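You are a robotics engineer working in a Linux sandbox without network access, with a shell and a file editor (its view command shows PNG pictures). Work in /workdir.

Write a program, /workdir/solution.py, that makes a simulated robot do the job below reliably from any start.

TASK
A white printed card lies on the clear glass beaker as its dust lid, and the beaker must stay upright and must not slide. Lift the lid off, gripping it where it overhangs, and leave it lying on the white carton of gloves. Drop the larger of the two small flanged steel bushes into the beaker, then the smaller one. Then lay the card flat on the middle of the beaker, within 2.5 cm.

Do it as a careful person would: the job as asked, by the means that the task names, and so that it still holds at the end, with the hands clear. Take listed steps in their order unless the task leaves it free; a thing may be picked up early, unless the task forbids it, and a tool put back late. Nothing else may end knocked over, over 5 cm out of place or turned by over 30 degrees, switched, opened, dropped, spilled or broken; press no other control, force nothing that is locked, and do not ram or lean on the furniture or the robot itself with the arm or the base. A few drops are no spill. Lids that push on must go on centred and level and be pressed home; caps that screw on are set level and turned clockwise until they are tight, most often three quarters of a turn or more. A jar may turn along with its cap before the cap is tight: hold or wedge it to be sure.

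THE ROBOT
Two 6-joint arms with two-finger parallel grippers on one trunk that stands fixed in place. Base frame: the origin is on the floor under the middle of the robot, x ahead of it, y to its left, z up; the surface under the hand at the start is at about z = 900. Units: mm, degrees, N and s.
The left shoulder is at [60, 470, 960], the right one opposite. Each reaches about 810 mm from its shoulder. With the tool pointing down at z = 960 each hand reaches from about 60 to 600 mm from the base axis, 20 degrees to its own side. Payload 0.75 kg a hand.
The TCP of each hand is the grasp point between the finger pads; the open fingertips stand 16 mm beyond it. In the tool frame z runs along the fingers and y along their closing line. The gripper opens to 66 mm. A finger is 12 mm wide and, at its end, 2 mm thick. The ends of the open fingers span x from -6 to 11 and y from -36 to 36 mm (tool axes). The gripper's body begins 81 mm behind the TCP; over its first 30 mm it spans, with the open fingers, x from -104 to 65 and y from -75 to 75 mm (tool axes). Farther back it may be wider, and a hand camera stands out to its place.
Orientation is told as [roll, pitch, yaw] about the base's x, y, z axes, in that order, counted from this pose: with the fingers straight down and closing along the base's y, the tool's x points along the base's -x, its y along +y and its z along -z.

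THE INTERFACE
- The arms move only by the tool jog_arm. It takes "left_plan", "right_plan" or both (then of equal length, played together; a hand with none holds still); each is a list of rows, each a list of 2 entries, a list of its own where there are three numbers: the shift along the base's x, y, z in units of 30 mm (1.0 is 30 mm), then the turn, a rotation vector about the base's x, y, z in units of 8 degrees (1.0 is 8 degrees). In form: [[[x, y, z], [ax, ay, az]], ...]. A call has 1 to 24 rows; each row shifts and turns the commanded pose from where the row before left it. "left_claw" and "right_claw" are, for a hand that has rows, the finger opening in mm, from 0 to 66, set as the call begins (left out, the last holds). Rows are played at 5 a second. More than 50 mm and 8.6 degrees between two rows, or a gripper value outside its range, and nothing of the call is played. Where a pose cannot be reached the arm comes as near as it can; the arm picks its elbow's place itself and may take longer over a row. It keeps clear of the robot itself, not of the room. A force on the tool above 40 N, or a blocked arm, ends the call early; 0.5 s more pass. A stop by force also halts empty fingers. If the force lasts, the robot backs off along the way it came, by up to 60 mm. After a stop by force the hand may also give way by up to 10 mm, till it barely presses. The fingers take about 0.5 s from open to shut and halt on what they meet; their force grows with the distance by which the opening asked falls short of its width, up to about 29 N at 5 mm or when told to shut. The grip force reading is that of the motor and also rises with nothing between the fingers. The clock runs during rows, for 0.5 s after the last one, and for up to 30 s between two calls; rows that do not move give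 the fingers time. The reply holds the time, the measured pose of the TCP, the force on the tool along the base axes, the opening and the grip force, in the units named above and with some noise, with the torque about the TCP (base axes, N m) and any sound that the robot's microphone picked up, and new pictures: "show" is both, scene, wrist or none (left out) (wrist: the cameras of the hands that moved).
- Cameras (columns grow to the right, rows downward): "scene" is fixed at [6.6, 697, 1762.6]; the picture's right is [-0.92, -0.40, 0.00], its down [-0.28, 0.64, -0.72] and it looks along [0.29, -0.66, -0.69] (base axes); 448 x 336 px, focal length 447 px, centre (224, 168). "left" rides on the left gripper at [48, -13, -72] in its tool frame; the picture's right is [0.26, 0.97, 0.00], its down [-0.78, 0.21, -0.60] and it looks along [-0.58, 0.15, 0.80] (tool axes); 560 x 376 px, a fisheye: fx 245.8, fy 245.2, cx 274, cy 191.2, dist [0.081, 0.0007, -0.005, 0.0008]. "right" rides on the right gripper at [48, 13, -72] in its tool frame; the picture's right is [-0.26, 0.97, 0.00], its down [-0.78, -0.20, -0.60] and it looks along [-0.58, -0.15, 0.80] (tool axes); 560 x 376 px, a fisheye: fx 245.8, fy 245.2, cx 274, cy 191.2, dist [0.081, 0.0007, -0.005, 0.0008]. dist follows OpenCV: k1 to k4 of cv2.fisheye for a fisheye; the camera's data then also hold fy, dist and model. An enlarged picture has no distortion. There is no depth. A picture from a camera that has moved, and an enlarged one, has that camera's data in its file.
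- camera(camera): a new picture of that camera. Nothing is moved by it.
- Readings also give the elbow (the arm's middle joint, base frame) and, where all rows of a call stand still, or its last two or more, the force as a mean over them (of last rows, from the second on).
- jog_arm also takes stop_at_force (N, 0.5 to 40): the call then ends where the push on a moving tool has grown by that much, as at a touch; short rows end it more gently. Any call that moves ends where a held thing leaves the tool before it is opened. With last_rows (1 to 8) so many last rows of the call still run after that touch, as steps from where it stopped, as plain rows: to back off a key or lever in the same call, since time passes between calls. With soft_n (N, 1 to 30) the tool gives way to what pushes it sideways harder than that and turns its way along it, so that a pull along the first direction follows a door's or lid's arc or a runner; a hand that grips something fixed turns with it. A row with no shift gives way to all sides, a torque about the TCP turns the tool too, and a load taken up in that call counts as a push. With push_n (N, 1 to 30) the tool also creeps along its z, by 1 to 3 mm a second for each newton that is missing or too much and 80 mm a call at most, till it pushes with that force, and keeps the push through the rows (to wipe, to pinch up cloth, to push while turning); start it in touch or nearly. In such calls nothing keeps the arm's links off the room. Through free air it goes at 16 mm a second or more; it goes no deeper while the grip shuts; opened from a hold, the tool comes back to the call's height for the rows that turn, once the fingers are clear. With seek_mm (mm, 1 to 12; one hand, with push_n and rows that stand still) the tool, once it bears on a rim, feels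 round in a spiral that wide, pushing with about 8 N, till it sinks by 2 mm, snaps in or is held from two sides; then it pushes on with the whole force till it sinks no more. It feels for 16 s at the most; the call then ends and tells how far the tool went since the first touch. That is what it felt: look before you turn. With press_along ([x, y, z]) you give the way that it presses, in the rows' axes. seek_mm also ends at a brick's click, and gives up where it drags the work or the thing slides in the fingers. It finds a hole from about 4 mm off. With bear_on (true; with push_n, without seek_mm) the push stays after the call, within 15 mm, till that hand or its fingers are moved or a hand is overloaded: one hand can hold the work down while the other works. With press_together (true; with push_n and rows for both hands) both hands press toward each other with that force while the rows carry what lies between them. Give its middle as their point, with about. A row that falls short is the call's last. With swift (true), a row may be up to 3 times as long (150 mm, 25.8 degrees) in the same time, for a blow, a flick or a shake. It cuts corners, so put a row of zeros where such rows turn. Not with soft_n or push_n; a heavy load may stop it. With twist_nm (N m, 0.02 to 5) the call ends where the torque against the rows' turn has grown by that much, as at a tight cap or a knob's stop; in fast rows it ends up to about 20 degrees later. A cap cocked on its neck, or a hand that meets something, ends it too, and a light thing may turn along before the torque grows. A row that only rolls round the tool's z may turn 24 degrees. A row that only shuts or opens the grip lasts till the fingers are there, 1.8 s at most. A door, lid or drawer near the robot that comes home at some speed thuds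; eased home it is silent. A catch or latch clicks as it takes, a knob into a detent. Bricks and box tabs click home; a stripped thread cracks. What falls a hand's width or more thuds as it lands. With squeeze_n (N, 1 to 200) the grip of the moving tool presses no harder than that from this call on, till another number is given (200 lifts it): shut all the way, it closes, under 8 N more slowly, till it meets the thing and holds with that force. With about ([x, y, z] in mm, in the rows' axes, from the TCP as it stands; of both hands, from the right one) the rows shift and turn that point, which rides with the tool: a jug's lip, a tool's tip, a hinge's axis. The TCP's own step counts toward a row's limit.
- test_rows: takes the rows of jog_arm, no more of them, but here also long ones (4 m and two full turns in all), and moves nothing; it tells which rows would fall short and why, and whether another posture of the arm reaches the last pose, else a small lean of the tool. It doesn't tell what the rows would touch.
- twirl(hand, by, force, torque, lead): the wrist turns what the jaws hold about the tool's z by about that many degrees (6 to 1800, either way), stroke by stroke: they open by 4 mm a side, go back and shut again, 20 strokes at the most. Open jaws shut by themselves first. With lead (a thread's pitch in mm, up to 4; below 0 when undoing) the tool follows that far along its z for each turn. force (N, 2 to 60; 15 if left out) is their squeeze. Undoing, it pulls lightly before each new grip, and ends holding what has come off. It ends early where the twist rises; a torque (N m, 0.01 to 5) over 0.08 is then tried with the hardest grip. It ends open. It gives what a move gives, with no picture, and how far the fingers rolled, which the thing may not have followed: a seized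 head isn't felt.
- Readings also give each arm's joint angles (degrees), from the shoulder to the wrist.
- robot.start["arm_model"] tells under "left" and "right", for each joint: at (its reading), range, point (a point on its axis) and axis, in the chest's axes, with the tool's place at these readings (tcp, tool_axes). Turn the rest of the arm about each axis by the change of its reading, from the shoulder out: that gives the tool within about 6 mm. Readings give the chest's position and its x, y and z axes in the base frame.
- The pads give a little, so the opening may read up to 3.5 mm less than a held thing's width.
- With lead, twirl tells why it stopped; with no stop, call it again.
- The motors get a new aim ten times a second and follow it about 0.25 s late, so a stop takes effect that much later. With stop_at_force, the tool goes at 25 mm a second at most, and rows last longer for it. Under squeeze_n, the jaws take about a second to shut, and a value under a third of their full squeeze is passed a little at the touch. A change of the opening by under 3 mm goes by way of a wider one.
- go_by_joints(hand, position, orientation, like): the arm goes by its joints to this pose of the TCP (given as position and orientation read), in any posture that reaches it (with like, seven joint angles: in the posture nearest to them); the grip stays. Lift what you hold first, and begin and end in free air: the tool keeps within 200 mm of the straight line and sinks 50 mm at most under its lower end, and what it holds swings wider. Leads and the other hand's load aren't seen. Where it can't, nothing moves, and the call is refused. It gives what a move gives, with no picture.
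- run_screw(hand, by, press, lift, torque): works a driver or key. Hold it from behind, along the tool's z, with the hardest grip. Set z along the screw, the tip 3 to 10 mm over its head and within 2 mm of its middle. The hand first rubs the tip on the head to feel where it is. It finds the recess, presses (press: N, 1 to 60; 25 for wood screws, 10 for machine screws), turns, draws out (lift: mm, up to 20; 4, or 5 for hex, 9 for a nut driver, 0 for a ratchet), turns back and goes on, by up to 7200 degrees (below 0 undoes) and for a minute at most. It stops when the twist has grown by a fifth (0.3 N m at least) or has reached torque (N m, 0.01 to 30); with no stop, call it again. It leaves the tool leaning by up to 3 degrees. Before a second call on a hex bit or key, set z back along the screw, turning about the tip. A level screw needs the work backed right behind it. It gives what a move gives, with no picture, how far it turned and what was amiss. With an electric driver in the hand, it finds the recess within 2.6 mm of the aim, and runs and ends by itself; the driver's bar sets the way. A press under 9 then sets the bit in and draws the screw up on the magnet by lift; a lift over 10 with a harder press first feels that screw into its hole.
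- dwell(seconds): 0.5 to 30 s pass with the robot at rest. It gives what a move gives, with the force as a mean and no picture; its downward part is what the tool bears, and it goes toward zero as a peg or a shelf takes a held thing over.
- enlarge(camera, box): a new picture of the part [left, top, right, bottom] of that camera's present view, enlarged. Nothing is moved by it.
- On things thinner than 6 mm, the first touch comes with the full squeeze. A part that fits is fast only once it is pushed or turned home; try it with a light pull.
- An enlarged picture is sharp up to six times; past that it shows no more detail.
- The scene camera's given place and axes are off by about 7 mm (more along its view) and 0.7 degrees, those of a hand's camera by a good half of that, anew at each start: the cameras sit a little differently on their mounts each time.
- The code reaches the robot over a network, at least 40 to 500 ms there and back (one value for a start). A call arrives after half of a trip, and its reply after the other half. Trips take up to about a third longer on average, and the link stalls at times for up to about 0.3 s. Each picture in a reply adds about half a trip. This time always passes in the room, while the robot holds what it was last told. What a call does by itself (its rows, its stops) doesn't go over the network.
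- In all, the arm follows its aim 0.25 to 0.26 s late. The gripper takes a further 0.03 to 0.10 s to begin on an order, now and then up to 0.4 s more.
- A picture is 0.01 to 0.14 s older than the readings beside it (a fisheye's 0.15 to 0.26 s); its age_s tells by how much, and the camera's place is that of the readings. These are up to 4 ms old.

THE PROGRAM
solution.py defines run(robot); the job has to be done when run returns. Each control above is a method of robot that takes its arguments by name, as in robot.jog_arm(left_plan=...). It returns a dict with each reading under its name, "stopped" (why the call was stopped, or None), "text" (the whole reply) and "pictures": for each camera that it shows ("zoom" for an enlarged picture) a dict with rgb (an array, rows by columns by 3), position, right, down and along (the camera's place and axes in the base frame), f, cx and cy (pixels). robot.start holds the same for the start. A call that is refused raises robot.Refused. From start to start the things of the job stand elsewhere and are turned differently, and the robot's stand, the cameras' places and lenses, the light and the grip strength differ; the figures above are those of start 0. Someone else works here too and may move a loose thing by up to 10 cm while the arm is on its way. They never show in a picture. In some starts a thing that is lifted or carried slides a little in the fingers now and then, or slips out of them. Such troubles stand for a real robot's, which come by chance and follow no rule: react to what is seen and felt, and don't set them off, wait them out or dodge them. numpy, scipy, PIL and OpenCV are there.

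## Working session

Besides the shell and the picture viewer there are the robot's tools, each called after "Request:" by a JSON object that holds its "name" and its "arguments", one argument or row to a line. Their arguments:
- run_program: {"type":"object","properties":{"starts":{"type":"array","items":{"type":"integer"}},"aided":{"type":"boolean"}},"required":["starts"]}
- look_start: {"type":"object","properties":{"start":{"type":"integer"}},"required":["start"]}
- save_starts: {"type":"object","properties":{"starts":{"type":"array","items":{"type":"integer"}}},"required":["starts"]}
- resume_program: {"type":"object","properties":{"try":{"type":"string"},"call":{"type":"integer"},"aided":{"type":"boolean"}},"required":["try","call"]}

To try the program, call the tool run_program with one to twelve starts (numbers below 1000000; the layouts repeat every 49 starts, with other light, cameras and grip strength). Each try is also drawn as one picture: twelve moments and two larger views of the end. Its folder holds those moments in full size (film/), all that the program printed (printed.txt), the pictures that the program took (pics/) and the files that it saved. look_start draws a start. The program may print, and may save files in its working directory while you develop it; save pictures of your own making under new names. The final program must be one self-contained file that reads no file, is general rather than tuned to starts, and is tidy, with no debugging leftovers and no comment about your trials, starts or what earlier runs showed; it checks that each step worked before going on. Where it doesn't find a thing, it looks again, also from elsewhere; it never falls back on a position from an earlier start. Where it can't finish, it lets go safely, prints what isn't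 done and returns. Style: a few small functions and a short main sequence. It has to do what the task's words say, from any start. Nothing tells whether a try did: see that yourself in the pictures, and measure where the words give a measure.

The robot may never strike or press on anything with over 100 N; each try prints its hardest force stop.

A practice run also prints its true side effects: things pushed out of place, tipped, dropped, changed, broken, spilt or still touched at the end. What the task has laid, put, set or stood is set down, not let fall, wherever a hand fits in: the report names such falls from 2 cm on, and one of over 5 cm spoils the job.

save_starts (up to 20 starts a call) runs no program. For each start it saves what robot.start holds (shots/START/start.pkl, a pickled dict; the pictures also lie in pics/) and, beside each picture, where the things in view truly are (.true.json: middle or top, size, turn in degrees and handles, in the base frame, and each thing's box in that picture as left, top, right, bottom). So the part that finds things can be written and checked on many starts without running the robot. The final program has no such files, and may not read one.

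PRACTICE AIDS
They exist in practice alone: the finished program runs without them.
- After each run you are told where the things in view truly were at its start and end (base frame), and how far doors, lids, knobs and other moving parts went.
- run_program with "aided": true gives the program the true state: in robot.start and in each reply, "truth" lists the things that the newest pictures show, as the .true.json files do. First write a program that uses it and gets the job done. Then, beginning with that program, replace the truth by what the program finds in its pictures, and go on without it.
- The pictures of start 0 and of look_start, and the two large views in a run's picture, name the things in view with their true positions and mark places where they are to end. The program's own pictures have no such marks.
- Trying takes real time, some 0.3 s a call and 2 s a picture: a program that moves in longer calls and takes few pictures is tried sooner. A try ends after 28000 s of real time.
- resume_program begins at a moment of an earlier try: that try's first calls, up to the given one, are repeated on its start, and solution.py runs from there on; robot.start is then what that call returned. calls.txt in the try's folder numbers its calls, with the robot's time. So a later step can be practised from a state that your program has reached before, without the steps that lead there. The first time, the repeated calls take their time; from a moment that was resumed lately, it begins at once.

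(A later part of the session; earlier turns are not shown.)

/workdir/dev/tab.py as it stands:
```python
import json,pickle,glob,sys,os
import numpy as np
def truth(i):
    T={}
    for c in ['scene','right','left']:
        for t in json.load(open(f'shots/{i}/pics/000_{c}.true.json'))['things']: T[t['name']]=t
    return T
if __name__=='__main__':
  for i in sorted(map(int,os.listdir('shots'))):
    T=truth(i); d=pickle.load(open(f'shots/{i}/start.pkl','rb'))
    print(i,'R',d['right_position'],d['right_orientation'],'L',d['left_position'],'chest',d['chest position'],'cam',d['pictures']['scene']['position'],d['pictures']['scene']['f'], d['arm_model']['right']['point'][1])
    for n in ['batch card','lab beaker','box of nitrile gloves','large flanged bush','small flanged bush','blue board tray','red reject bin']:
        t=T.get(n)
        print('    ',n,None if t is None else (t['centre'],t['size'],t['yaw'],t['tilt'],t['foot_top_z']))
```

View /workdir/dev/w.png

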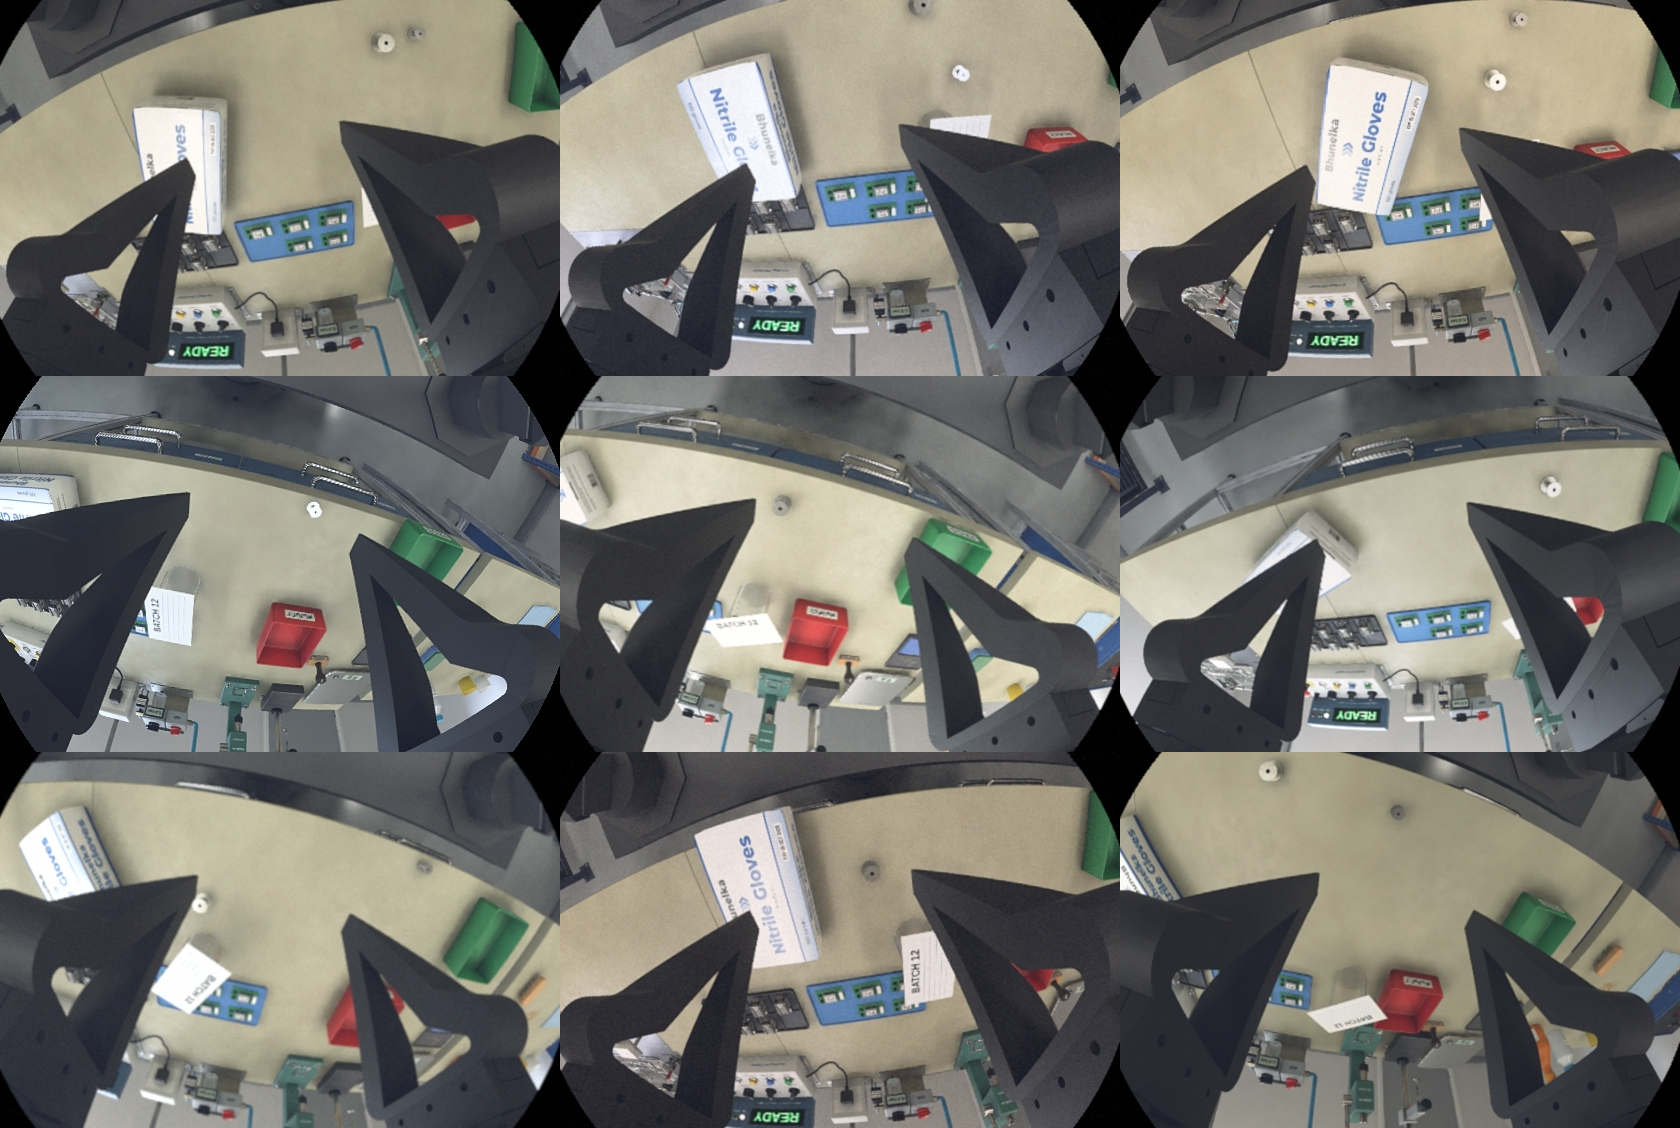

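View /workdir/dev/sc12.png

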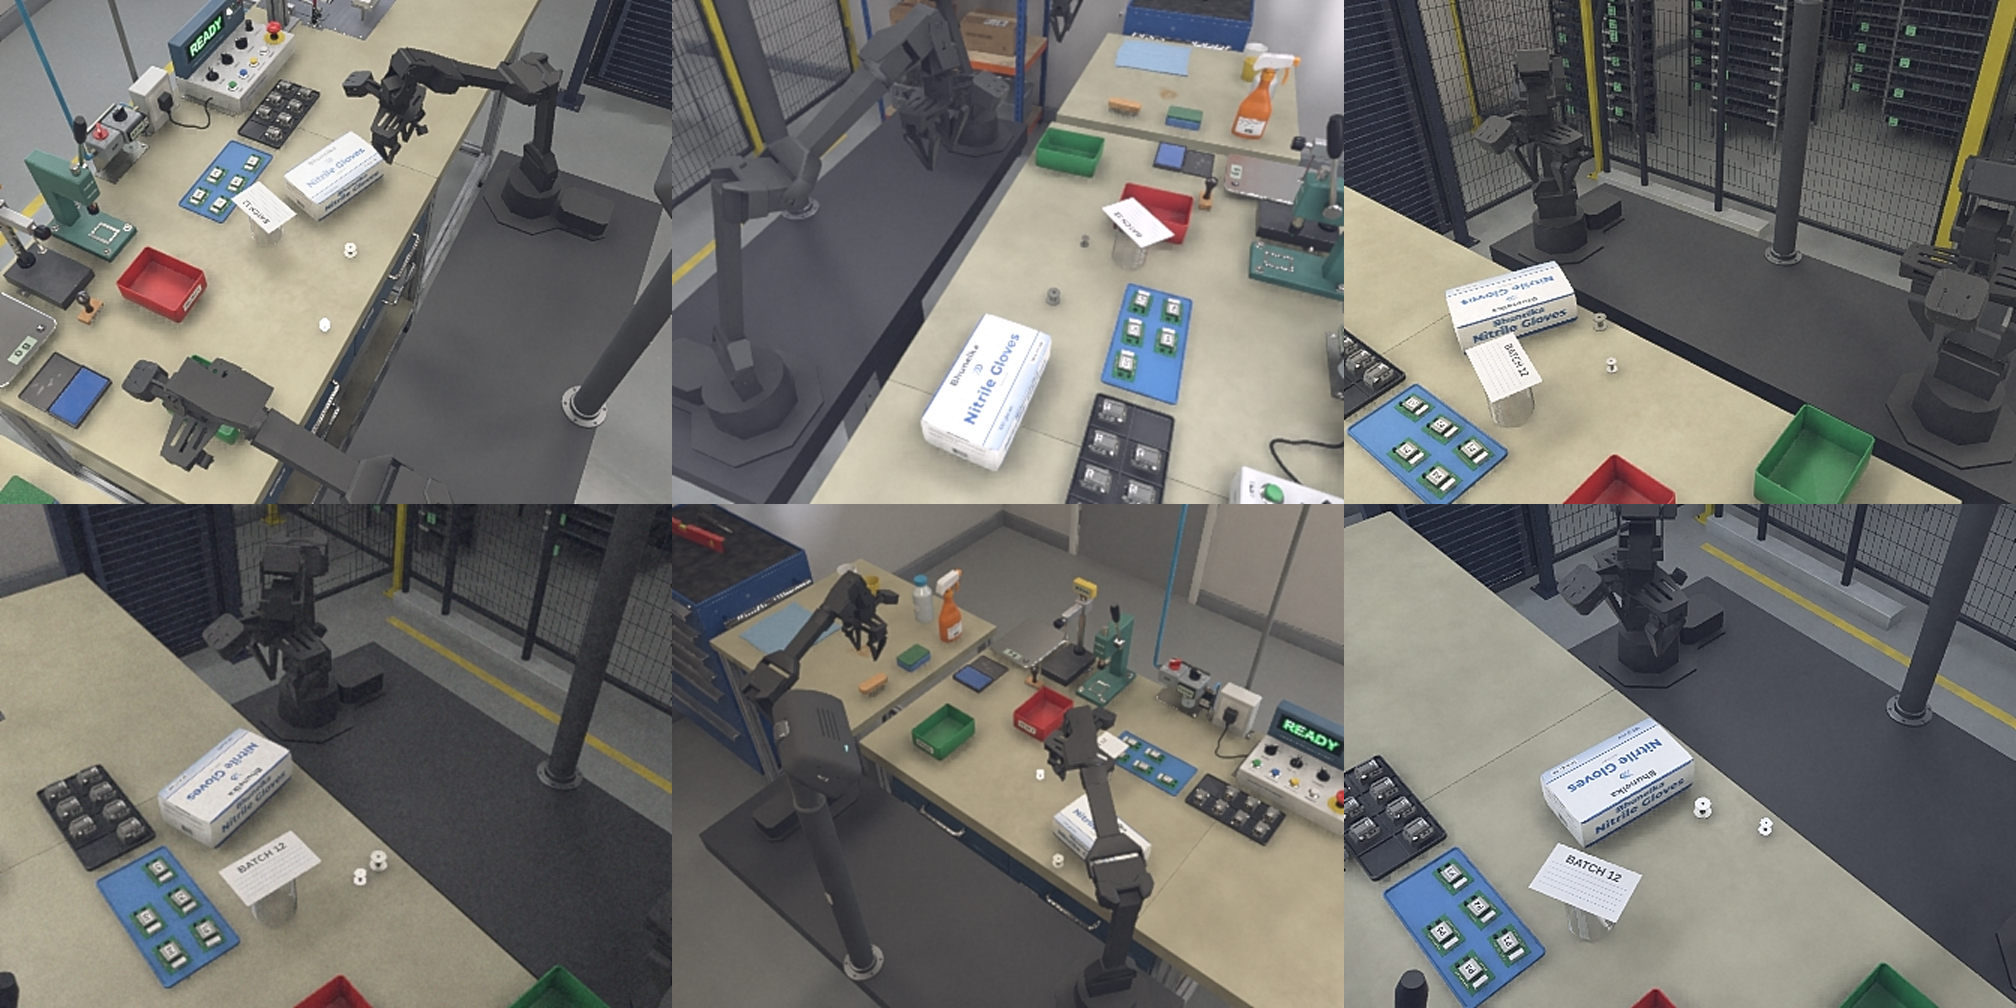

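Request:
{"name": "save_starts", "arguments": {
  "starts": [20,21,22,23,24,25,26,27,28,29,30,31,32,33,34,35,36]
}}

```text
shots/20: start.pkl, pics/000_scene.true.json, pics/000_right.true.json, pics/000_left.true.json
shots/21: start.pkl, pics/000_scene.true.json, pics/000_right.true.json, pics/000_left.true.json
shots/22: start.pkl, pics/000_scene.true.json, pics/000_right.true.json, pics/000_left.true.json
shots/23: start.pkl, pics/000_scene.true.json, pics/000_right.true.json, pics/000_left.true.json
shots/24: start.pkl, pics/000_scene.true.json, pics/000_right.true.json, pics/000_left.true.json
shots/25: start.pkl, pics/000_scene.true.json, pics/000_right.true.json, pics/000_left.true.json
shots/26: start.pkl, pics/000_scene.true.json, pics/000_right.true.json, pics/000_left.true.json
shots/27: start.pkl, pics/000_scene.true.json, pics/000_right.true.json, pics/000_left.true.json
shots/28: start.pkl, pics/000_scene.true.json, pics/000_right.true.json, pics/000_left.true.json
shots/29: start.pkl, pics/000_scene.true.json, pics/000_right.true.json, pics/000_left.true.json
shots/30: start.pkl, pics/000_scene.true.json, pics/000_right.true.json, pics/000_left.true.json
shots/31: start.pkl, pics/000_scene.true.json, pics/000_right.true.json, pics/000_left.true.json
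shots/32: start.pkl, pics/000_scene.true.json, pics/000_right.true.json, pics/000_left.true.json
shots/33: start.pkl, pics/000_scene.true.json, pics/000_right.true.json, pics/000_left.true.json
shots/34: start.pkl, pics/000_scene.true.json, pics/000_right.true.json, pics/000_left.true.json
shots/35: start.pkl, pics/000_scene.true.json, pics/000_right.true.json, pics/000_left.true.json
shots/36: start.pkl, pics/000_scene.true.json, pics/000_right.true.json, pics/000_left.true.json
```

```bash
cd /workdir; cat > dev/tab2.py <<'E'
import sys; sys.path.insert(0,'dev')
from tab import *
import cv2
S={'L':np.array([60,470]),'R':np.array([60,-470])}
tiles=[]
for i in sorted(map(int,os.listdir('shots'))):
    T=truth(i)
    s=f'{i:2d} '
    for n,a in [('batch card','card'),('box of nitrile gloves','box'),('large flanged bush','LB'),('small flanged bush','SB')]:
        t=T[n];c=np.array(t['centre'][:2])
        s+=f"{a} ({c[0]:4.0f},{c[1]:4.0f}) "+(f"yaw{t['yaw']%180:4.0f}" if a in('card','box') else '')+f" L{np.linalg.norm(c-S['L']):4.0f} R{np.linalg.norm(c-S['R']):4.0f} | "
    print(s, T['batch card']['size'],T['lab beaker']['size'],T['box of nitrile gloves']['size'],T['large flanged bush']['size'],T['small flanged bush']['size'],T['lab beaker']['foot_top_z']) if i<1 or i>33 else print(s)
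    im=np.full((220,300,3),255,np.uint8)
    P=lambda p:(int(150-p[1]/4),int(215-p[0]/4))
    allt=[]
    for c in ['scene','right','left']: allt+=json.load(open(f'shots/{i}/pics/000_{c}.true.json'))['things']
    for t in allt:
        if 'size' not in t or 'yaw' not in t: continue
        y=np.radians(t['yaw']);u=np.array([np.cos(y),np.sin(y)]);v=np.array([-u[1],u[0]]);c=np.array(t['centre'][:2])
        pts=[P(c+a*u*t['size'][0]/2+b*v*t['size'][1]/2) for a,b in[(1,1),(1,-1),(-1,-1),(-1,1)]]
        col={'batch card':(0,0,255),'box of nitrile gloves':(255,0,0),'large flanged bush':(0,140,0),'small flanged bush':(200,0,200)}.get(t['name'],(150,150,150))
        cv2.polylines(im,[np.array(pts)],True,col,1)
    for k in S: cv2.circle(im,P(S[k]),5,(0,0,0),-1)
    cv2.putText(im,str(i),(5,20),0,.6,(0,0,0));cv2.rectangle(im,(0,0),(299,219),(0,0,0))
    tiles.append(im)
while len(tiles)%6: tiles.append(tiles[0]*0)
cv2.imwrite('dev/lay.png',np.vstack([np.hstack(tiles[k:k+6]) for k in range(0,len(tiles),6)]))
names={}
for i in sorted(map(int,os.listdir('shots'))):
    for n,t in truth(i).items(): names.setdefault(n,[]).append((t.get('centre'),t.get('size'),t.get('foot_top_z')))
for n,v in names.items(): print(n,len(v),v[0])
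E
python3 dev/tab2.py
```

```text
 0 card ( 490, -25) yaw  92 L 656 R 619 | box ( 404,-339) yaw 161 L 879 R 368 | LB ( 284, -19)  L 538 R 504 | SB ( 275,  35)  L 485 R 549 |  [127.0, 76.0, 2.0] [75.0, 71.0, 95.0] [215.0, 122.0, 66.0] [27.0, 26.0, 22.0] [19.0, 18.0, 20.0] [900.0, 995.0]
 1 card ( 437, -50) yaw   0 L 642 R 564 | box ( 387,-337) yaw 178 L 871 R 353 | LB ( 252, -72)  L 575 R 442 | SB ( 346, -17)  L 565 R 536 | 
 2 card ( 451, -50) yaw   0 L 651 R 574 | box ( 388,-239) yaw 157 L 781 R 401 | LB ( 331, -42)  L 579 R 507 | SB ( 248,  -5)  L 511 R 502 | 
 3 card ( 531,  50) yaw   0 L 631 R 702 | box ( 425,-252) yaw  93 L 809 R 425 | LB ( 454,  11)  L 605 R 622 | SB ( 336, 235)  L 362 R 757 | 
 4 card ( 580,  43) yaw 119 L 673 R 730 | box ( 442,-388) yaw 116 L 939 R 391 | LB ( 373,  66)  L 511 R 621 | SB ( 412, -37)  L 617 R 558 | 
 5 card ( 525, -88) yaw 157 L 726 R 602 | box ( 375,-290) yaw  98 L 823 R 363 | LB ( 411,  14)  L 575 R 598 | SB ( 318, -79)  L 607 R 468 | 
 6 card ( 481,  38) yaw 151 L 603 R 660 | box ( 380,-194) yaw  28 L 737 R 423 | LB ( 387,  29)  L 549 R 597 | SB ( 239, 352)  L 214 R 841 | 
 7 card ( 447, -50) yaw   0 L 648 R 571 | box ( 421,-246) yaw  77 L 802 R 425 | LB ( 235,-136)  L 631 R 377 | SB ( 292,-125)  L 639 R 416 | 
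 8 card ( 572, -36) yaw 164 L 720 R 671 | box ( 440,-373) yaw  45 L 925 R 392 | LB ( 308,-155)  L 672 R 401 | SB ( 473, -33)  L 651 R 601 | 
 9 card ( 446, -50) yaw   0 L 648 R 570 | box ( 311,-259) yaw 178 L 771 R 328 | LB ( 320,-107)  L 633 R 447 | SB ( 375,  48)  L 527 R 606 | 
10 card ( 612, 251) yaw 129 L 594 R 908 | box ( 465,-178) yaw  30 L 764 R 499 | LB ( 260,  73)  L 445 R 579 | SB ( 277, 248)  L 310 R 750 | 
11 card ( 532,   4) yaw  12 L 663 R 669 | box ( 327,-332) yaw 133 L 845 R 301 | LB ( 310,-150)  L 669 R 406 | SB ( 277,  82)  L 445 R 593 | 
12 card ( 550, -51) yaw 160 L 715 R 645 | box ( 481,-251) yaw  69 L 835 R 475 | LB ( 359, -87)  L 632 R 486 | SB ( 323, 104)  L 451 R 631 | 
13 card ( 582,  50) yaw 138 L 670 R 737 | box ( 440,-352) yaw  87 L 906 R 398 | LB ( 472,-118)  L 718 R 542 | SB ( 488,  56)  L 595 R 678 | 
14 card ( 525, -91) yaw  69 L 729 R 600 | box ( 373,-264) yaw 154 L 798 R 375 | LB ( 293,-118)  L 632 R 422 | SB ( 365, -24)  L 581 R 540 | 
15 card ( 437, -50) yaw   0 L 642 R 564 | box ( 366,-292) yaw  17 L 821 R 354 | LB ( 260, -13)  L 523 R 499 | SB ( 303,  -7)  L 535 R 523 | 
16 card ( 542,-117) yaw 175 L 760 R 597 | box ( 352,-249) yaw  81 L 776 R 366 | LB ( 247,-202)  L 698 R 327 | SB ( 440,   3)  L 602 R 607 | 
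17 card ( 549, -29) yaw 114 L 699 R 658 | box ( 375,-178) yaw 175 L 721 R 430 | LB ( 303, -59)  L 582 R 477 | SB ( 256,  33)  L 479 R 540 | 
18 card ( 493, -50) yaw   0 L 677 R 603 | box ( 407,-306) yaw  62 L 850 R 384 | LB ( 297, -63)  L 583 R 471 | SB ( 403, -99)  L 664 R 505 | 
19 card ( 513,  98) yaw  55 L 586 R 727 | box ( 318,-284) yaw  79 L 797 R 318 | LB ( 237,  73)  L 435 R 571 | SB ( 299, 144)  L 404 R 659 | 
20 card ( 491,  38) yaw  76 L 610 R 666 | box ( 306,-282) yaw 179 L 791 R 310 | LB ( 313,-106)  L 629 R 443 | SB ( 311,  69)  L 473 R 595 | 
21 card ( 545,   1) yaw 107 L 675 R 676 | box ( 427,-353) yaw  76 L 901 R 385 | LB ( 310, -78)  L 602 R 465 | SB ( 290, -11)  L 533 R 513 | 
22 card ( 559,  36) yaw  79 L 661 R 711 | box ( 393,-372) yaw   9 L 905 R 347 | LB ( 340, -34)  L 577 R 518 | SB ( 356, -85)  L 629 R 486 | 
23 card ( 481,-122) yaw  93 L 726 R 546 | box ( 362,-326) yaw   3 L 851 R 335 | LB ( 336,-144)  L 673 R 427 | SB ( 253, 151)  L 373 R 650 | 
24 card ( 552,  28) yaw  94 L 661 R 700 | box ( 369,-309) yaw 121 L 838 R 348 | LB ( 243,-106)  L 604 R 407 | SB ( 269, 113)  L 414 R 619 | 
25 card ( 485,  39) yaw 123 L 605 R 663 | box ( 338,-349) yaw   6 L 865 R 303 | LB ( 231,  37)  L 466 R 535 | SB ( 379,  86)  L 499 R 641 | 
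26 card ( 516, -27) yaw  76 L 674 R 636 | box ( 408,-213) yaw  61 L 767 R 433 | LB ( 336,  19)  L 529 R 562 | SB ( 316,  91)  L 457 R 617 | 
27 card ( 472,-123) yaw 147 L 722 R 539 | box ( 307,-364) yaw   6 L 870 R 269 | LB ( 272, -60)  L 571 R 462 | SB ( 262,  67)  L 451 R 574 | 
28 card ( 495,   3) yaw 178 L 638 R 643 | box ( 412,-288) yaw  32 L 836 R 396 | LB ( 395, -12)  L 587 R 567 | SB ( 308, -46)  L 573 R 491 | 
29 card ( 503,   1) yaw 150 L 645 R 647 | box ( 413,-337) yaw   0 L 881 R 377 | LB ( 261,-183)  L 683 R 350 | SB ( 275,  59)  L 464 R 571 | 
30 card ( 583, 174) yaw 161 L 601 R 830 | box ( 364,-216) yaw  85 L 750 R 396 | LB ( 368,  43)  L 526 R 598 | SB ( 247, 178)  L 347 R 674 | 
31 card ( 481,  49) yaw  94 L 595 R 668 | box ( 338,-291) yaw 179 L 810 R 331 | LB ( 276,-170)  L 675 R 370 | SB ( 351, -86)  L 628 R 482 | 
32 card ( 475, 100) yaw   0 L 556 R 705 | box ( 388,-219) yaw 122 L 763 R 413 | LB ( 335, 209)  L 379 R 733 | SB ( 321, 137)  L 423 R 661 | 
33 card ( 572,  30) yaw  20 L 675 R 716 | box ( 370,-285) yaw 163 L 816 R 361 | LB ( 302, -41)  L 565 R 493 | SB ( 402,  94)  L 508 R 660 | 
34 card ( 508,  27) yaw  83 L 630 R 669 | box ( 374,-175) yaw  54 L 717 R 431 | LB ( 315,  -2)  L 536 R 533 | SB ( 375,   3)  L 563 R 568 |  [127.0, 76.0, 2.0] [75.0, 71.0, 95.0] [215.0, 122.0, 66.0] [27.0, 26.0, 22.0] [19.0, 18.0, 20.0] [900.0, 995.0]
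35 card ( 554, 214) yaw 156 L 556 R 844 | box ( 427,-227) yaw 110 L 788 R 440 | LB ( 339,  50)  L 504 R 590 | SB ( 419, 222)  L 436 R 780 |  [127.0, 76.0, 2.0] [75.0, 71.0, 95.0] [215.0, 122.0, 66.0] [27.0, 26.0, 22.0] [19.0, 18.0, 20.0] [900.0, 995.0]
36 card ( 520,  74) yaw  68 L 607 R 712 | box ( 478,-236) yaw  56 L 820 R 479 | LB ( 416, -52)  L 632 R 549 | SB ( 345,  50)  L 508 R 593 |  [127.0, 76.0, 2.0] [75.0, 71.0, 95.0] [215.0, 122.0, 66.0] [27.0, 26.0, 22.0] [19.0, 18.0, 20.0] [900.0, 995.0]
batch card 37 ([490.0, -25.0, 996.0], [127.0, 76.0, 2.0], [995.0, 997.0])
box of nitrile gloves 37 ([404.0, -339.0, 933.0], [215.0, 122.0, 66.0], [900.0, 966.0])
large flanged bush 37 ([284.0, -19.0, 911.0], [27.0, 26.0, 22.0], [900.0, 922.0])
lab beaker 37 ([488.0, -25.0, 947.0], [75.0, 71.0, 95.0], [900.0, 995.0])
small flanged bush 37 ([275.0, 35.0, 910.0], [19.0, 18.0, 20.0], [900.0, 920.0])
bench brush 24 ([400.0, 610.0, 917.0], [95.0, 36.0, 34.0], [900.0, 934.0])
green pass bin 36 ([328.0, 300.0, 927.0], [110.0, 150.0, 55.0], [900.0, 955.0])
green circuit board 26 ([642.0, -195.0, 910.0], [56.0, 38.0, 11.0], [904.0, 915.0])
ink pad 22 ([603.0, 405.0, 908.0], [110.0, 144.0, 16.0], [900.0, 916.0])
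cleaning sponge 18 ([570.0, 610.0, 916.0], None, None)
blue board tray 12 ([613.0, -195.0, 904.0], [236.0, 124.0, 8.0], [900.0, 908.0])
small silver module 20 ([583.0, -368.0, 918.0], [32.0, 40.0, 28.0], [904.0, 931.0])
shims drawer 10 ([392.0, -265.0, 763.0], None, None)
black module tray 4 ([582.0, -400.0, 906.0], [226.0, 124.0, 12.0], [900.0, 912.0])
red reject bin 7 ([521.0, 130.0, 927.0], [110.0, 150.0, 55.0], [900.0, 955.0])
tools drawer 1 ([392.0, 226.0, 763.0], None, None)
```

View /workdir/dev/lay.png

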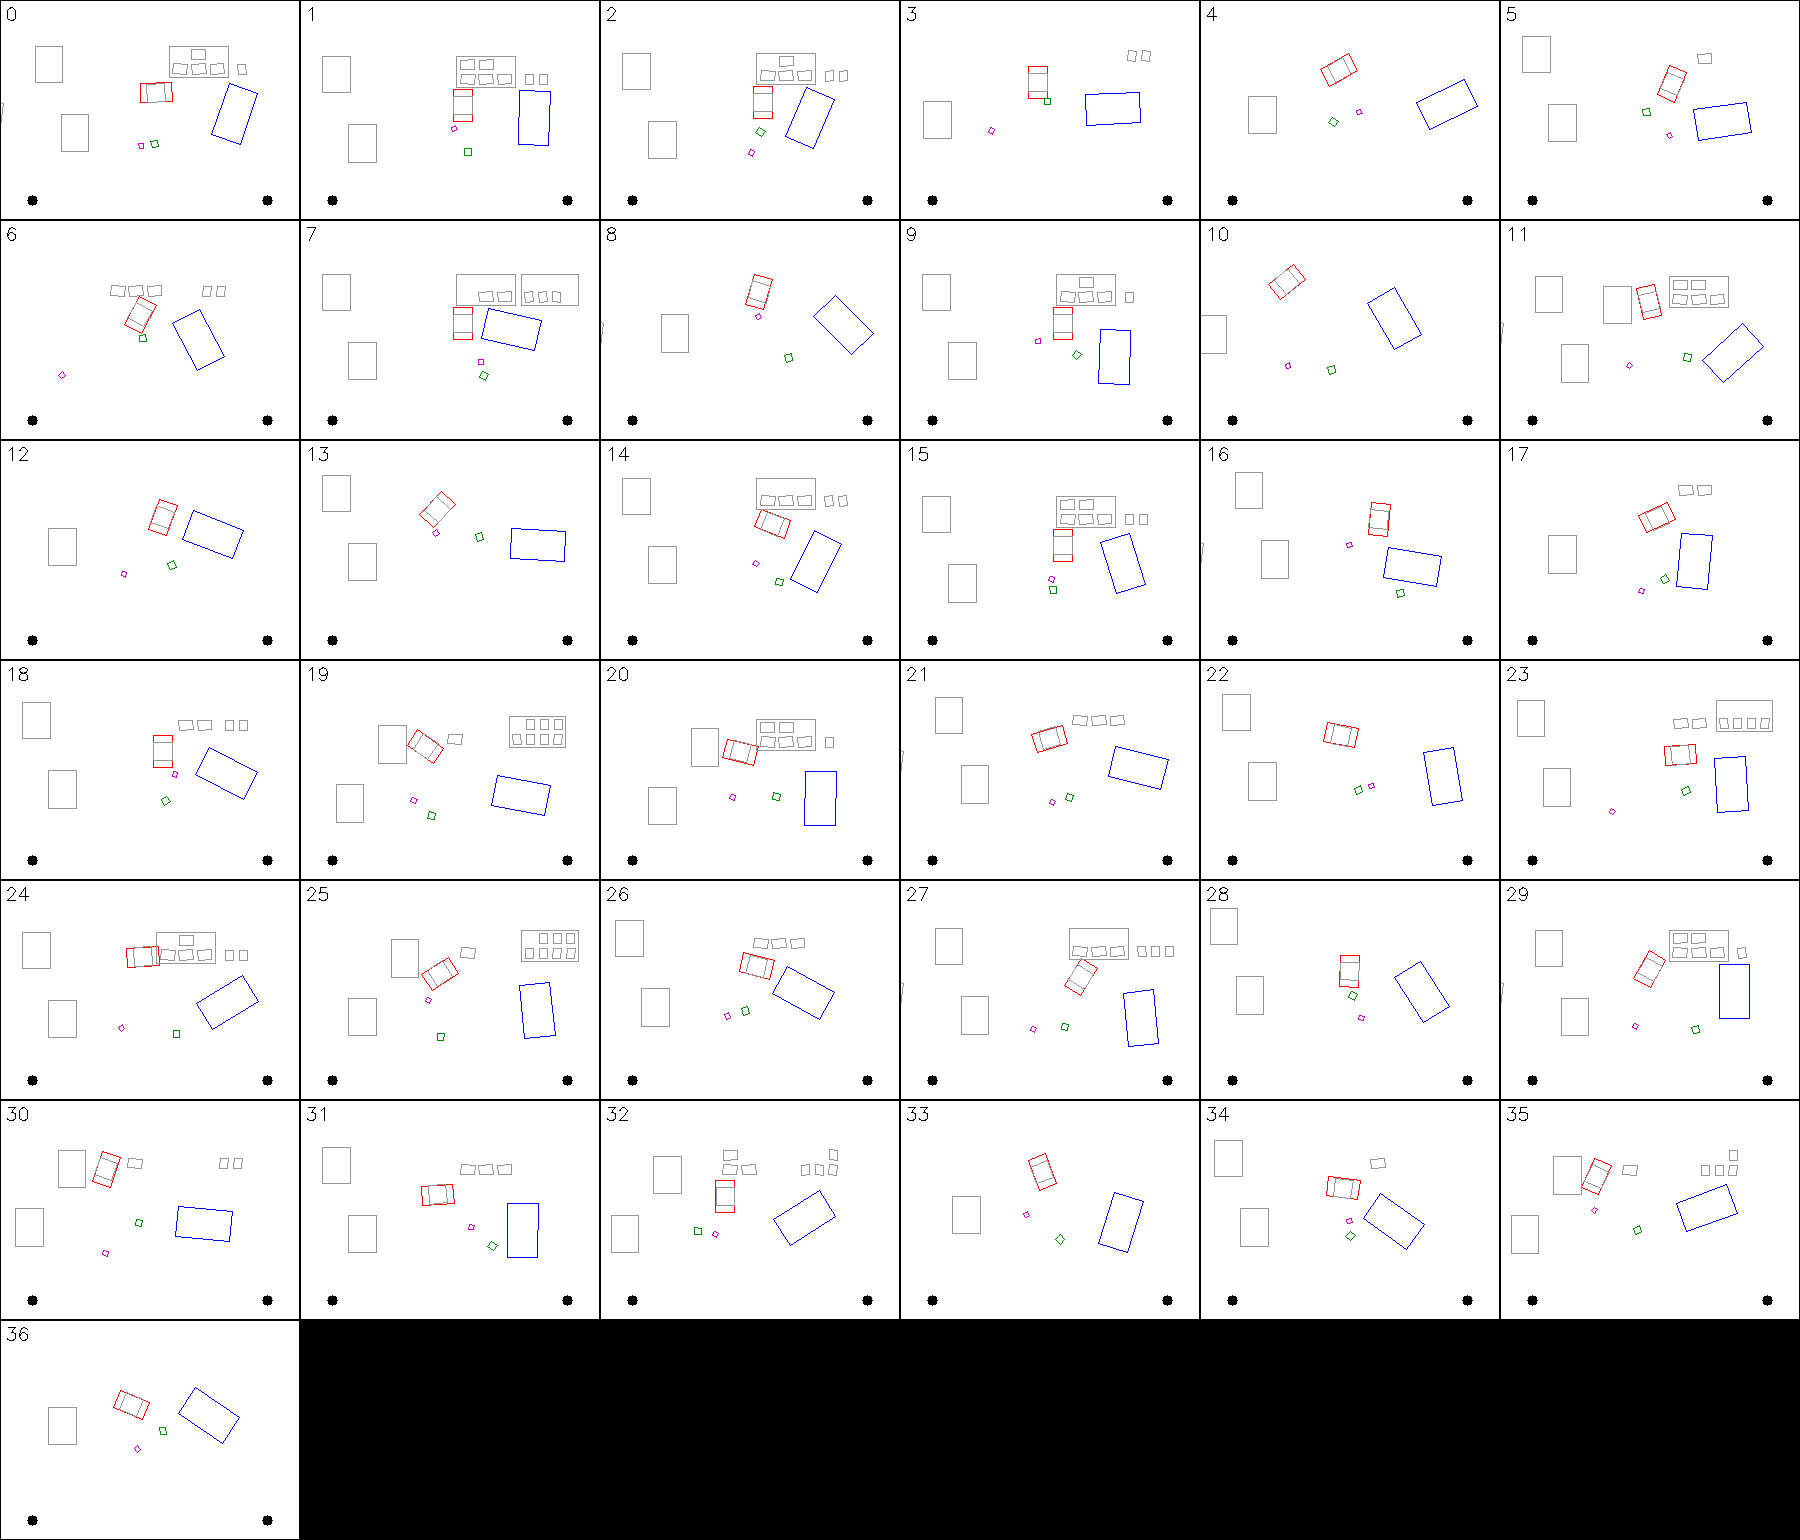

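```bash
cd /workdir; cat > dev/base0.py <<'E'
import numpy as np, cv2, pickle
from scipy.spatial.transform import Rotation as Rot
DOWN = np.diag([-1.0, 1.0, -1.0])
def rot(v): return Rot.from_rotvec(v).as_matrix()
def rotvec(R): return Rot.from_matrix(R).as_rotvec()
def axes_of(rpy): return Rot.from_euler('xyz', rpy, degrees=True).as_matrix() @ DOWN
def rpy_of(R): return Rot.from_matrix(R @ DOWN).as_euler('xyz', degrees=True)
def aim(heading, pitch, roll=0):
    h,p=np.radians([heading,pitch])
    z=np.array([np.cos(h)*np.cos(p),np.sin(h)*np.cos(p),-np.sin(p)]); y=np.array([-np.sin(h),np.cos(h),0])
    return np.column_stack([np.cross(y,z),y,z])@rot([0,0,np.radians(roll)])
LOG=[]
def keep(tag,r):
    LOG.append((tag,r)); pickle.dump(LOG,open('log.pkl','wb')); return r
class Arm:
    def __init__(s,robot,side):
        s.robot,s.side=robot,side; s.take(robot.start); s.cp,s.cR=s.p.copy(),s.R.copy()
    def take(s,r):
        s.r=r; s.p=np.array(r[s.side+'_position']); s.R=axes_of(r[s.side+'_orientation']); s.q=np.array(r[s.side+'_joint angles'])
    def go(s,p=None,R=None,claw=None,step=40,turn=8,rest=1,**kw):
        p=s.cp if p is None else np.array(p,float); R=s.cR if R is None else R
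        d=p-s.cp; w=np.degrees(rotvec(R@s.cR.T)); n=int(max(1,np.ceil(np.linalg.norm(d)/step),np.ceil(np.linalg.norm(w)/turn)))
        rows=[[(d/n/30).tolist(),(w/n/8).tolist()]]*n+[[[0,0,0],[0,0,0]]]*rest
        for k in range(0,len(rows),24):
            a={s.side+'_plan':rows[k:k+24]}
            if claw is not None: a[s.side+'_claw']=claw
            s.take(s.robot.jog_arm(**a,**kw))
        s.cp,s.cR=p,R
        print(s.side,'t',s.r['time'],'cmd',p.round(1),'err',(s.p-p).round(1),'rot err',np.degrees(rotvec(s.R@R.T)).round(1),'q',s.q,'F',s.r[s.side+'_wrist_force'],'open',s.r[s.side+'_opening'],s.r[s.side+'_gripper_force'],s.r['stopped'])
        return s.r
E
cat dev/base0.py > solution.py; cat >> solution.py <<'E'
def run(robot):
    keep('start',robot.start)
    a=Arm(robot,'right')
    r=a.go(); print(r['text'])
    a.go([380,-130,1150],aim(45,70))
    r=keep('v1',robot.camera(camera='right')); print(r['text'], r.keys())
    r=keep('z1',robot.enlarge(camera='right',box=[180,60,380,260])); print(r['text'], {k:(v if k!='rgb' else v.shape) for k,v in r['pictures']['zoom'].items()})
    a.go([380,-130,1100],aim(45,50))
    keep('v2',robot.camera(camera='right'))
    a.go([420,-130,1100],aim(70,45,90))
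    keep('v3',robot.camera(camera='right'))
    a.go([470,-130,1080],aim(85,25,90),claw=30)
    keep('v4',robot.camera(camera='right'))
    keep('s4',robot.camera(camera='scene'))
    r=keep('z4',robot.enlarge(camera='scene',box=[120,0,300,180])); print(r['text'], {k:(v if k!='rgb' else v.shape) for k,v in r['pictures']['zoom'].items()})
    for d in ([0,0,2],[0,0,2],[0,0,2],[0,0,2],[0,0,2],[0,0,-2],[0,0,-2],[0,0,-2],[0,0,-2],[0,0,-2],[2,0,0],[2,0,0],[2,0,0],[2,0,0],[-2,0,0],[-2,0,0],[-2,0,0],[-2,0,0]):
        a.go(a.cp+d)
    a.go([420,-130,1120],aim(70,45,0),claw=0)
    keep('v5',robot.camera(camera='right'))
    a.go([470,-130,1080],aim(85,25,-90),claw=30)
    keep('v6',robot.camera(camera='right'))
    r=keep('z6',robot.enlarge(camera='scene',box=[120,0,300,180]))
    print(robot.test_rows(right_plan=[[[10,10,0],[0,0,0]]]))
E
```

```text
(no output)
```

Request:
{"name": "run_program", "arguments": {
  "starts": [0],
  "aided": true
}}

```text
start 0: the program ran to its end; ended at 42 s after 36 calls; force stops 0; side effects: none; picture: runs/003_start0/film.png
truly, at the start (base frame, mm): batch card middle [490.0, -25.0, 996.0], turned 92.0 degrees; box of nitrile gloves middle [404.0, -339.0, 933.0], turned 161.0 degrees; large flanged bush middle [284.0, -19.0, 911.0], turned -169.0 degrees; lab beaker middle [488.0, -25.0, 947.0], turned 3.0 degrees; small flanged bush middle [275.0, 35.0, 910.0], turned 1.0 degrees; bench brush middle [400.0, 610.0, 917.0], turned 175.0 degrees; green pass bin middle [328.0, 300.0, 927.0], turned 90.0 degrees; green circuit board middle [584.0, -195.0, 910.0], turned 94.0 degrees; ink pad middle [603.0, 405.0, 908.0], turned -90.0 degrees; green circuit board middle [584.0, -121.0, 910.0], turned 86.0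 degrees; cleaning sponge middle [570.0, 610.0, 916.0]; green circuit board middle [584.0, -269.0, 910.0], turned 93.0 degrees; blue board tray middle [613.0, -195.0, 904.0], turned 90.0 degrees; small silver module middle [583.0, -368.0, 918.0], turned 93.0 degrees; shims drawer middle [392.0, -265.0, 763.0], slid to 0.0 (shut 0.0, open 340.0); green circuit board middle [642.0, -195.0, 910.0], turned 91.0 degrees
truly, at the end (base frame, mm): batch card middle [490.0, -25.0, 996.0], turned 92.0 degrees; box of nitrile gloves middle [404.0, -339.0, 933.0], turned 161.0 degrees; large flanged bush middle [284.0, -19.0, 911.0], turned -169.0 degrees; lab beaker middle [488.0, -25.0, 947.0], turned 3.0 degrees; small flanged bush middle [275.0, 35.0, 910.0], turned 1.0 degrees; green circuit board middle [584.0, -121.0, 910.0], turned 86.0 degrees; green circuit board middle [584.0, -195.0, 910.0], turned 94.0 degrees; blue board tray middle [613.0, -195.0, 904.0], turned 90.0 degrees; green circuit board middle [584.0, -269.0, 910.0], turned 93.0 degrees; green circuit board middle [642.0, -121.0, 910.0], turned 92.0 degrees; green circuit board middle [642.0, -195.0, 910.0], turned 91.0 degrees; small silver module middle [583.0, -368.0, 918.0], turned 93.0 degrees; bench brush middle [400.0, 610.0, 917.0], turned 175.0 degrees; green pass bin middle [328.0, 300.0, 927.0], turned 90.0 degrees; red reject bin middle [563.0, 130.0, 927.0], turned 90.0 degrees; small silver module middle [583.0, -423.0, 918.0], turned 91.0 degrees
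truly, parts that move: shims drawer slides from 0 (shut) to 340 (open) mm: 0 at the start, 0 to 0 on the way, 0 at the end
t': 'row 1 (row 1: the arm is stretched; short by 270.0 mm and 0.0 degrees; no clear posture reaches the last pose from here)', 'truth': [{'name': 'batch card', 'centre': [490.0, -25.0, 996.0], 'size': [127.0, 76.0, 2.0], 'yaw': 92.0, 'tilt': 0, 'foot_top_z': [995.0, 997.0]}, {'name': 'box of nitrile gloves', 'centre': [404.0, -339.0, 933.0], 'size': [215.0, 122.0, 66.0], 'yaw': 161.0, 'tilt': 0, 'foot_top_z': [900.0, 966.0]}, {'name': 'large flanged bush', 'centre': [284.0, -19.0, 911.0], 'size': [27.0, 26.0, 22.0], 'yaw': -169.0, 'tilt': 0, 'foot_top_z': [900.0, 922.0]}, {'name': 'lab beaker', 'centre': [488.0, -25.0, 947.0], 'size': [75.0, 71.0, 95.0], 'yaw': 3.0, 'tilt': 0, 'foot_top_z': [900.0, 995.0]}, {'name': 'small flanged bush', 'centre': [275.0, 35.0, 910.0], 'size': [19.0, 18.0, 20.0], 'yaw': 1.0, 'tilt': 0, 'foot_top_z': [900.0, 920.0]}, {'name': 'green circuit board', 'centre': [584.0, -121.0, 910.0], 'size': [56.0, 38.0, 11.0], 'yaw': 86.0, 'tilt': 0, 'foot_top_z': [904.0, 915.0]}, {'name': 'green circuit board', 'centre': [584.0, -195.0, 910.0], 'size': [56.0, 38.0, 11.0], 'yaw': 94.0, 'tilt': 0, 'foot_top_z': [904.0, 915.0]}, {'name': 'blue board tray', 'centre': [613.0, -195.0, 904.0], 'size': [236.0, 124.0, 8.0], 'yaw': 90.0, 'tilt': 0, 'foot_top_z': [900.0, 908.0]}, {'name': 'green circuit board', 'centre': [584.0, -269.0, 910.0], 'size': [56.0, 38.0, 11.0], 'yaw': 93.0, 'tilt': 0, 'foot_top_z': [904.0, 915.0]}, {'name': 'green circuit board', 'centre': [642.0, -121.0, 910.0], 'size': [56.0, 38.0, 11.0], 'yaw': 92.0, 'tilt': 0, 'foot_top_z': [904.0, 915.0]}, {'name': 'green circuit board', 'centre': [642.0, -195.0, 910.0], 'size':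 [56.0, 38.0, 11.0], 'yaw': 91.0, 'tilt': 0, 'foot_top_z': [904.0, 915.0]}, {'name': 'small silver module', 'centre': [583.0, -368.0, 918.0], 'size': [32.0, 40.0, 28.0], 'yaw': 93.0, 'tilt': 0, 'foot_top_z': [904.0, 931.0]}, {'name': 'bench brush', 'centre': [400.0, 610.0, 917.0], 'size': [95.0, 36.0, 34.0], 'yaw': 175.0, 'tilt': 0, 'foot_top_z': [900.0, 934.0]}, {'name': 'green pass bin', 'centre': [328.0, 300.0, 927.0], 'size': [110.0, 150.0, 55.0], 'yaw': 90.0, 'tilt': 0, 'foot_top_z': [900.0, 955.0]}, {'name': 'red reject bin', 'centre': [563.0, 130.0, 927.0], 'size': [110.0, 150.0, 55.0], 'yaw': 90.0, 'tilt': 0, 'foot_top_z': [900.0, 955.0]}, {'name': 'small silver module', 'centre': [583.0, -423.0, 918.0], 'size': [32.0, 40.0, 28.0], 'yaw': 91.0, 'tilt': 0, 'foot_top_z': [904.0, 931.0]}], 'pictures': {}}
```

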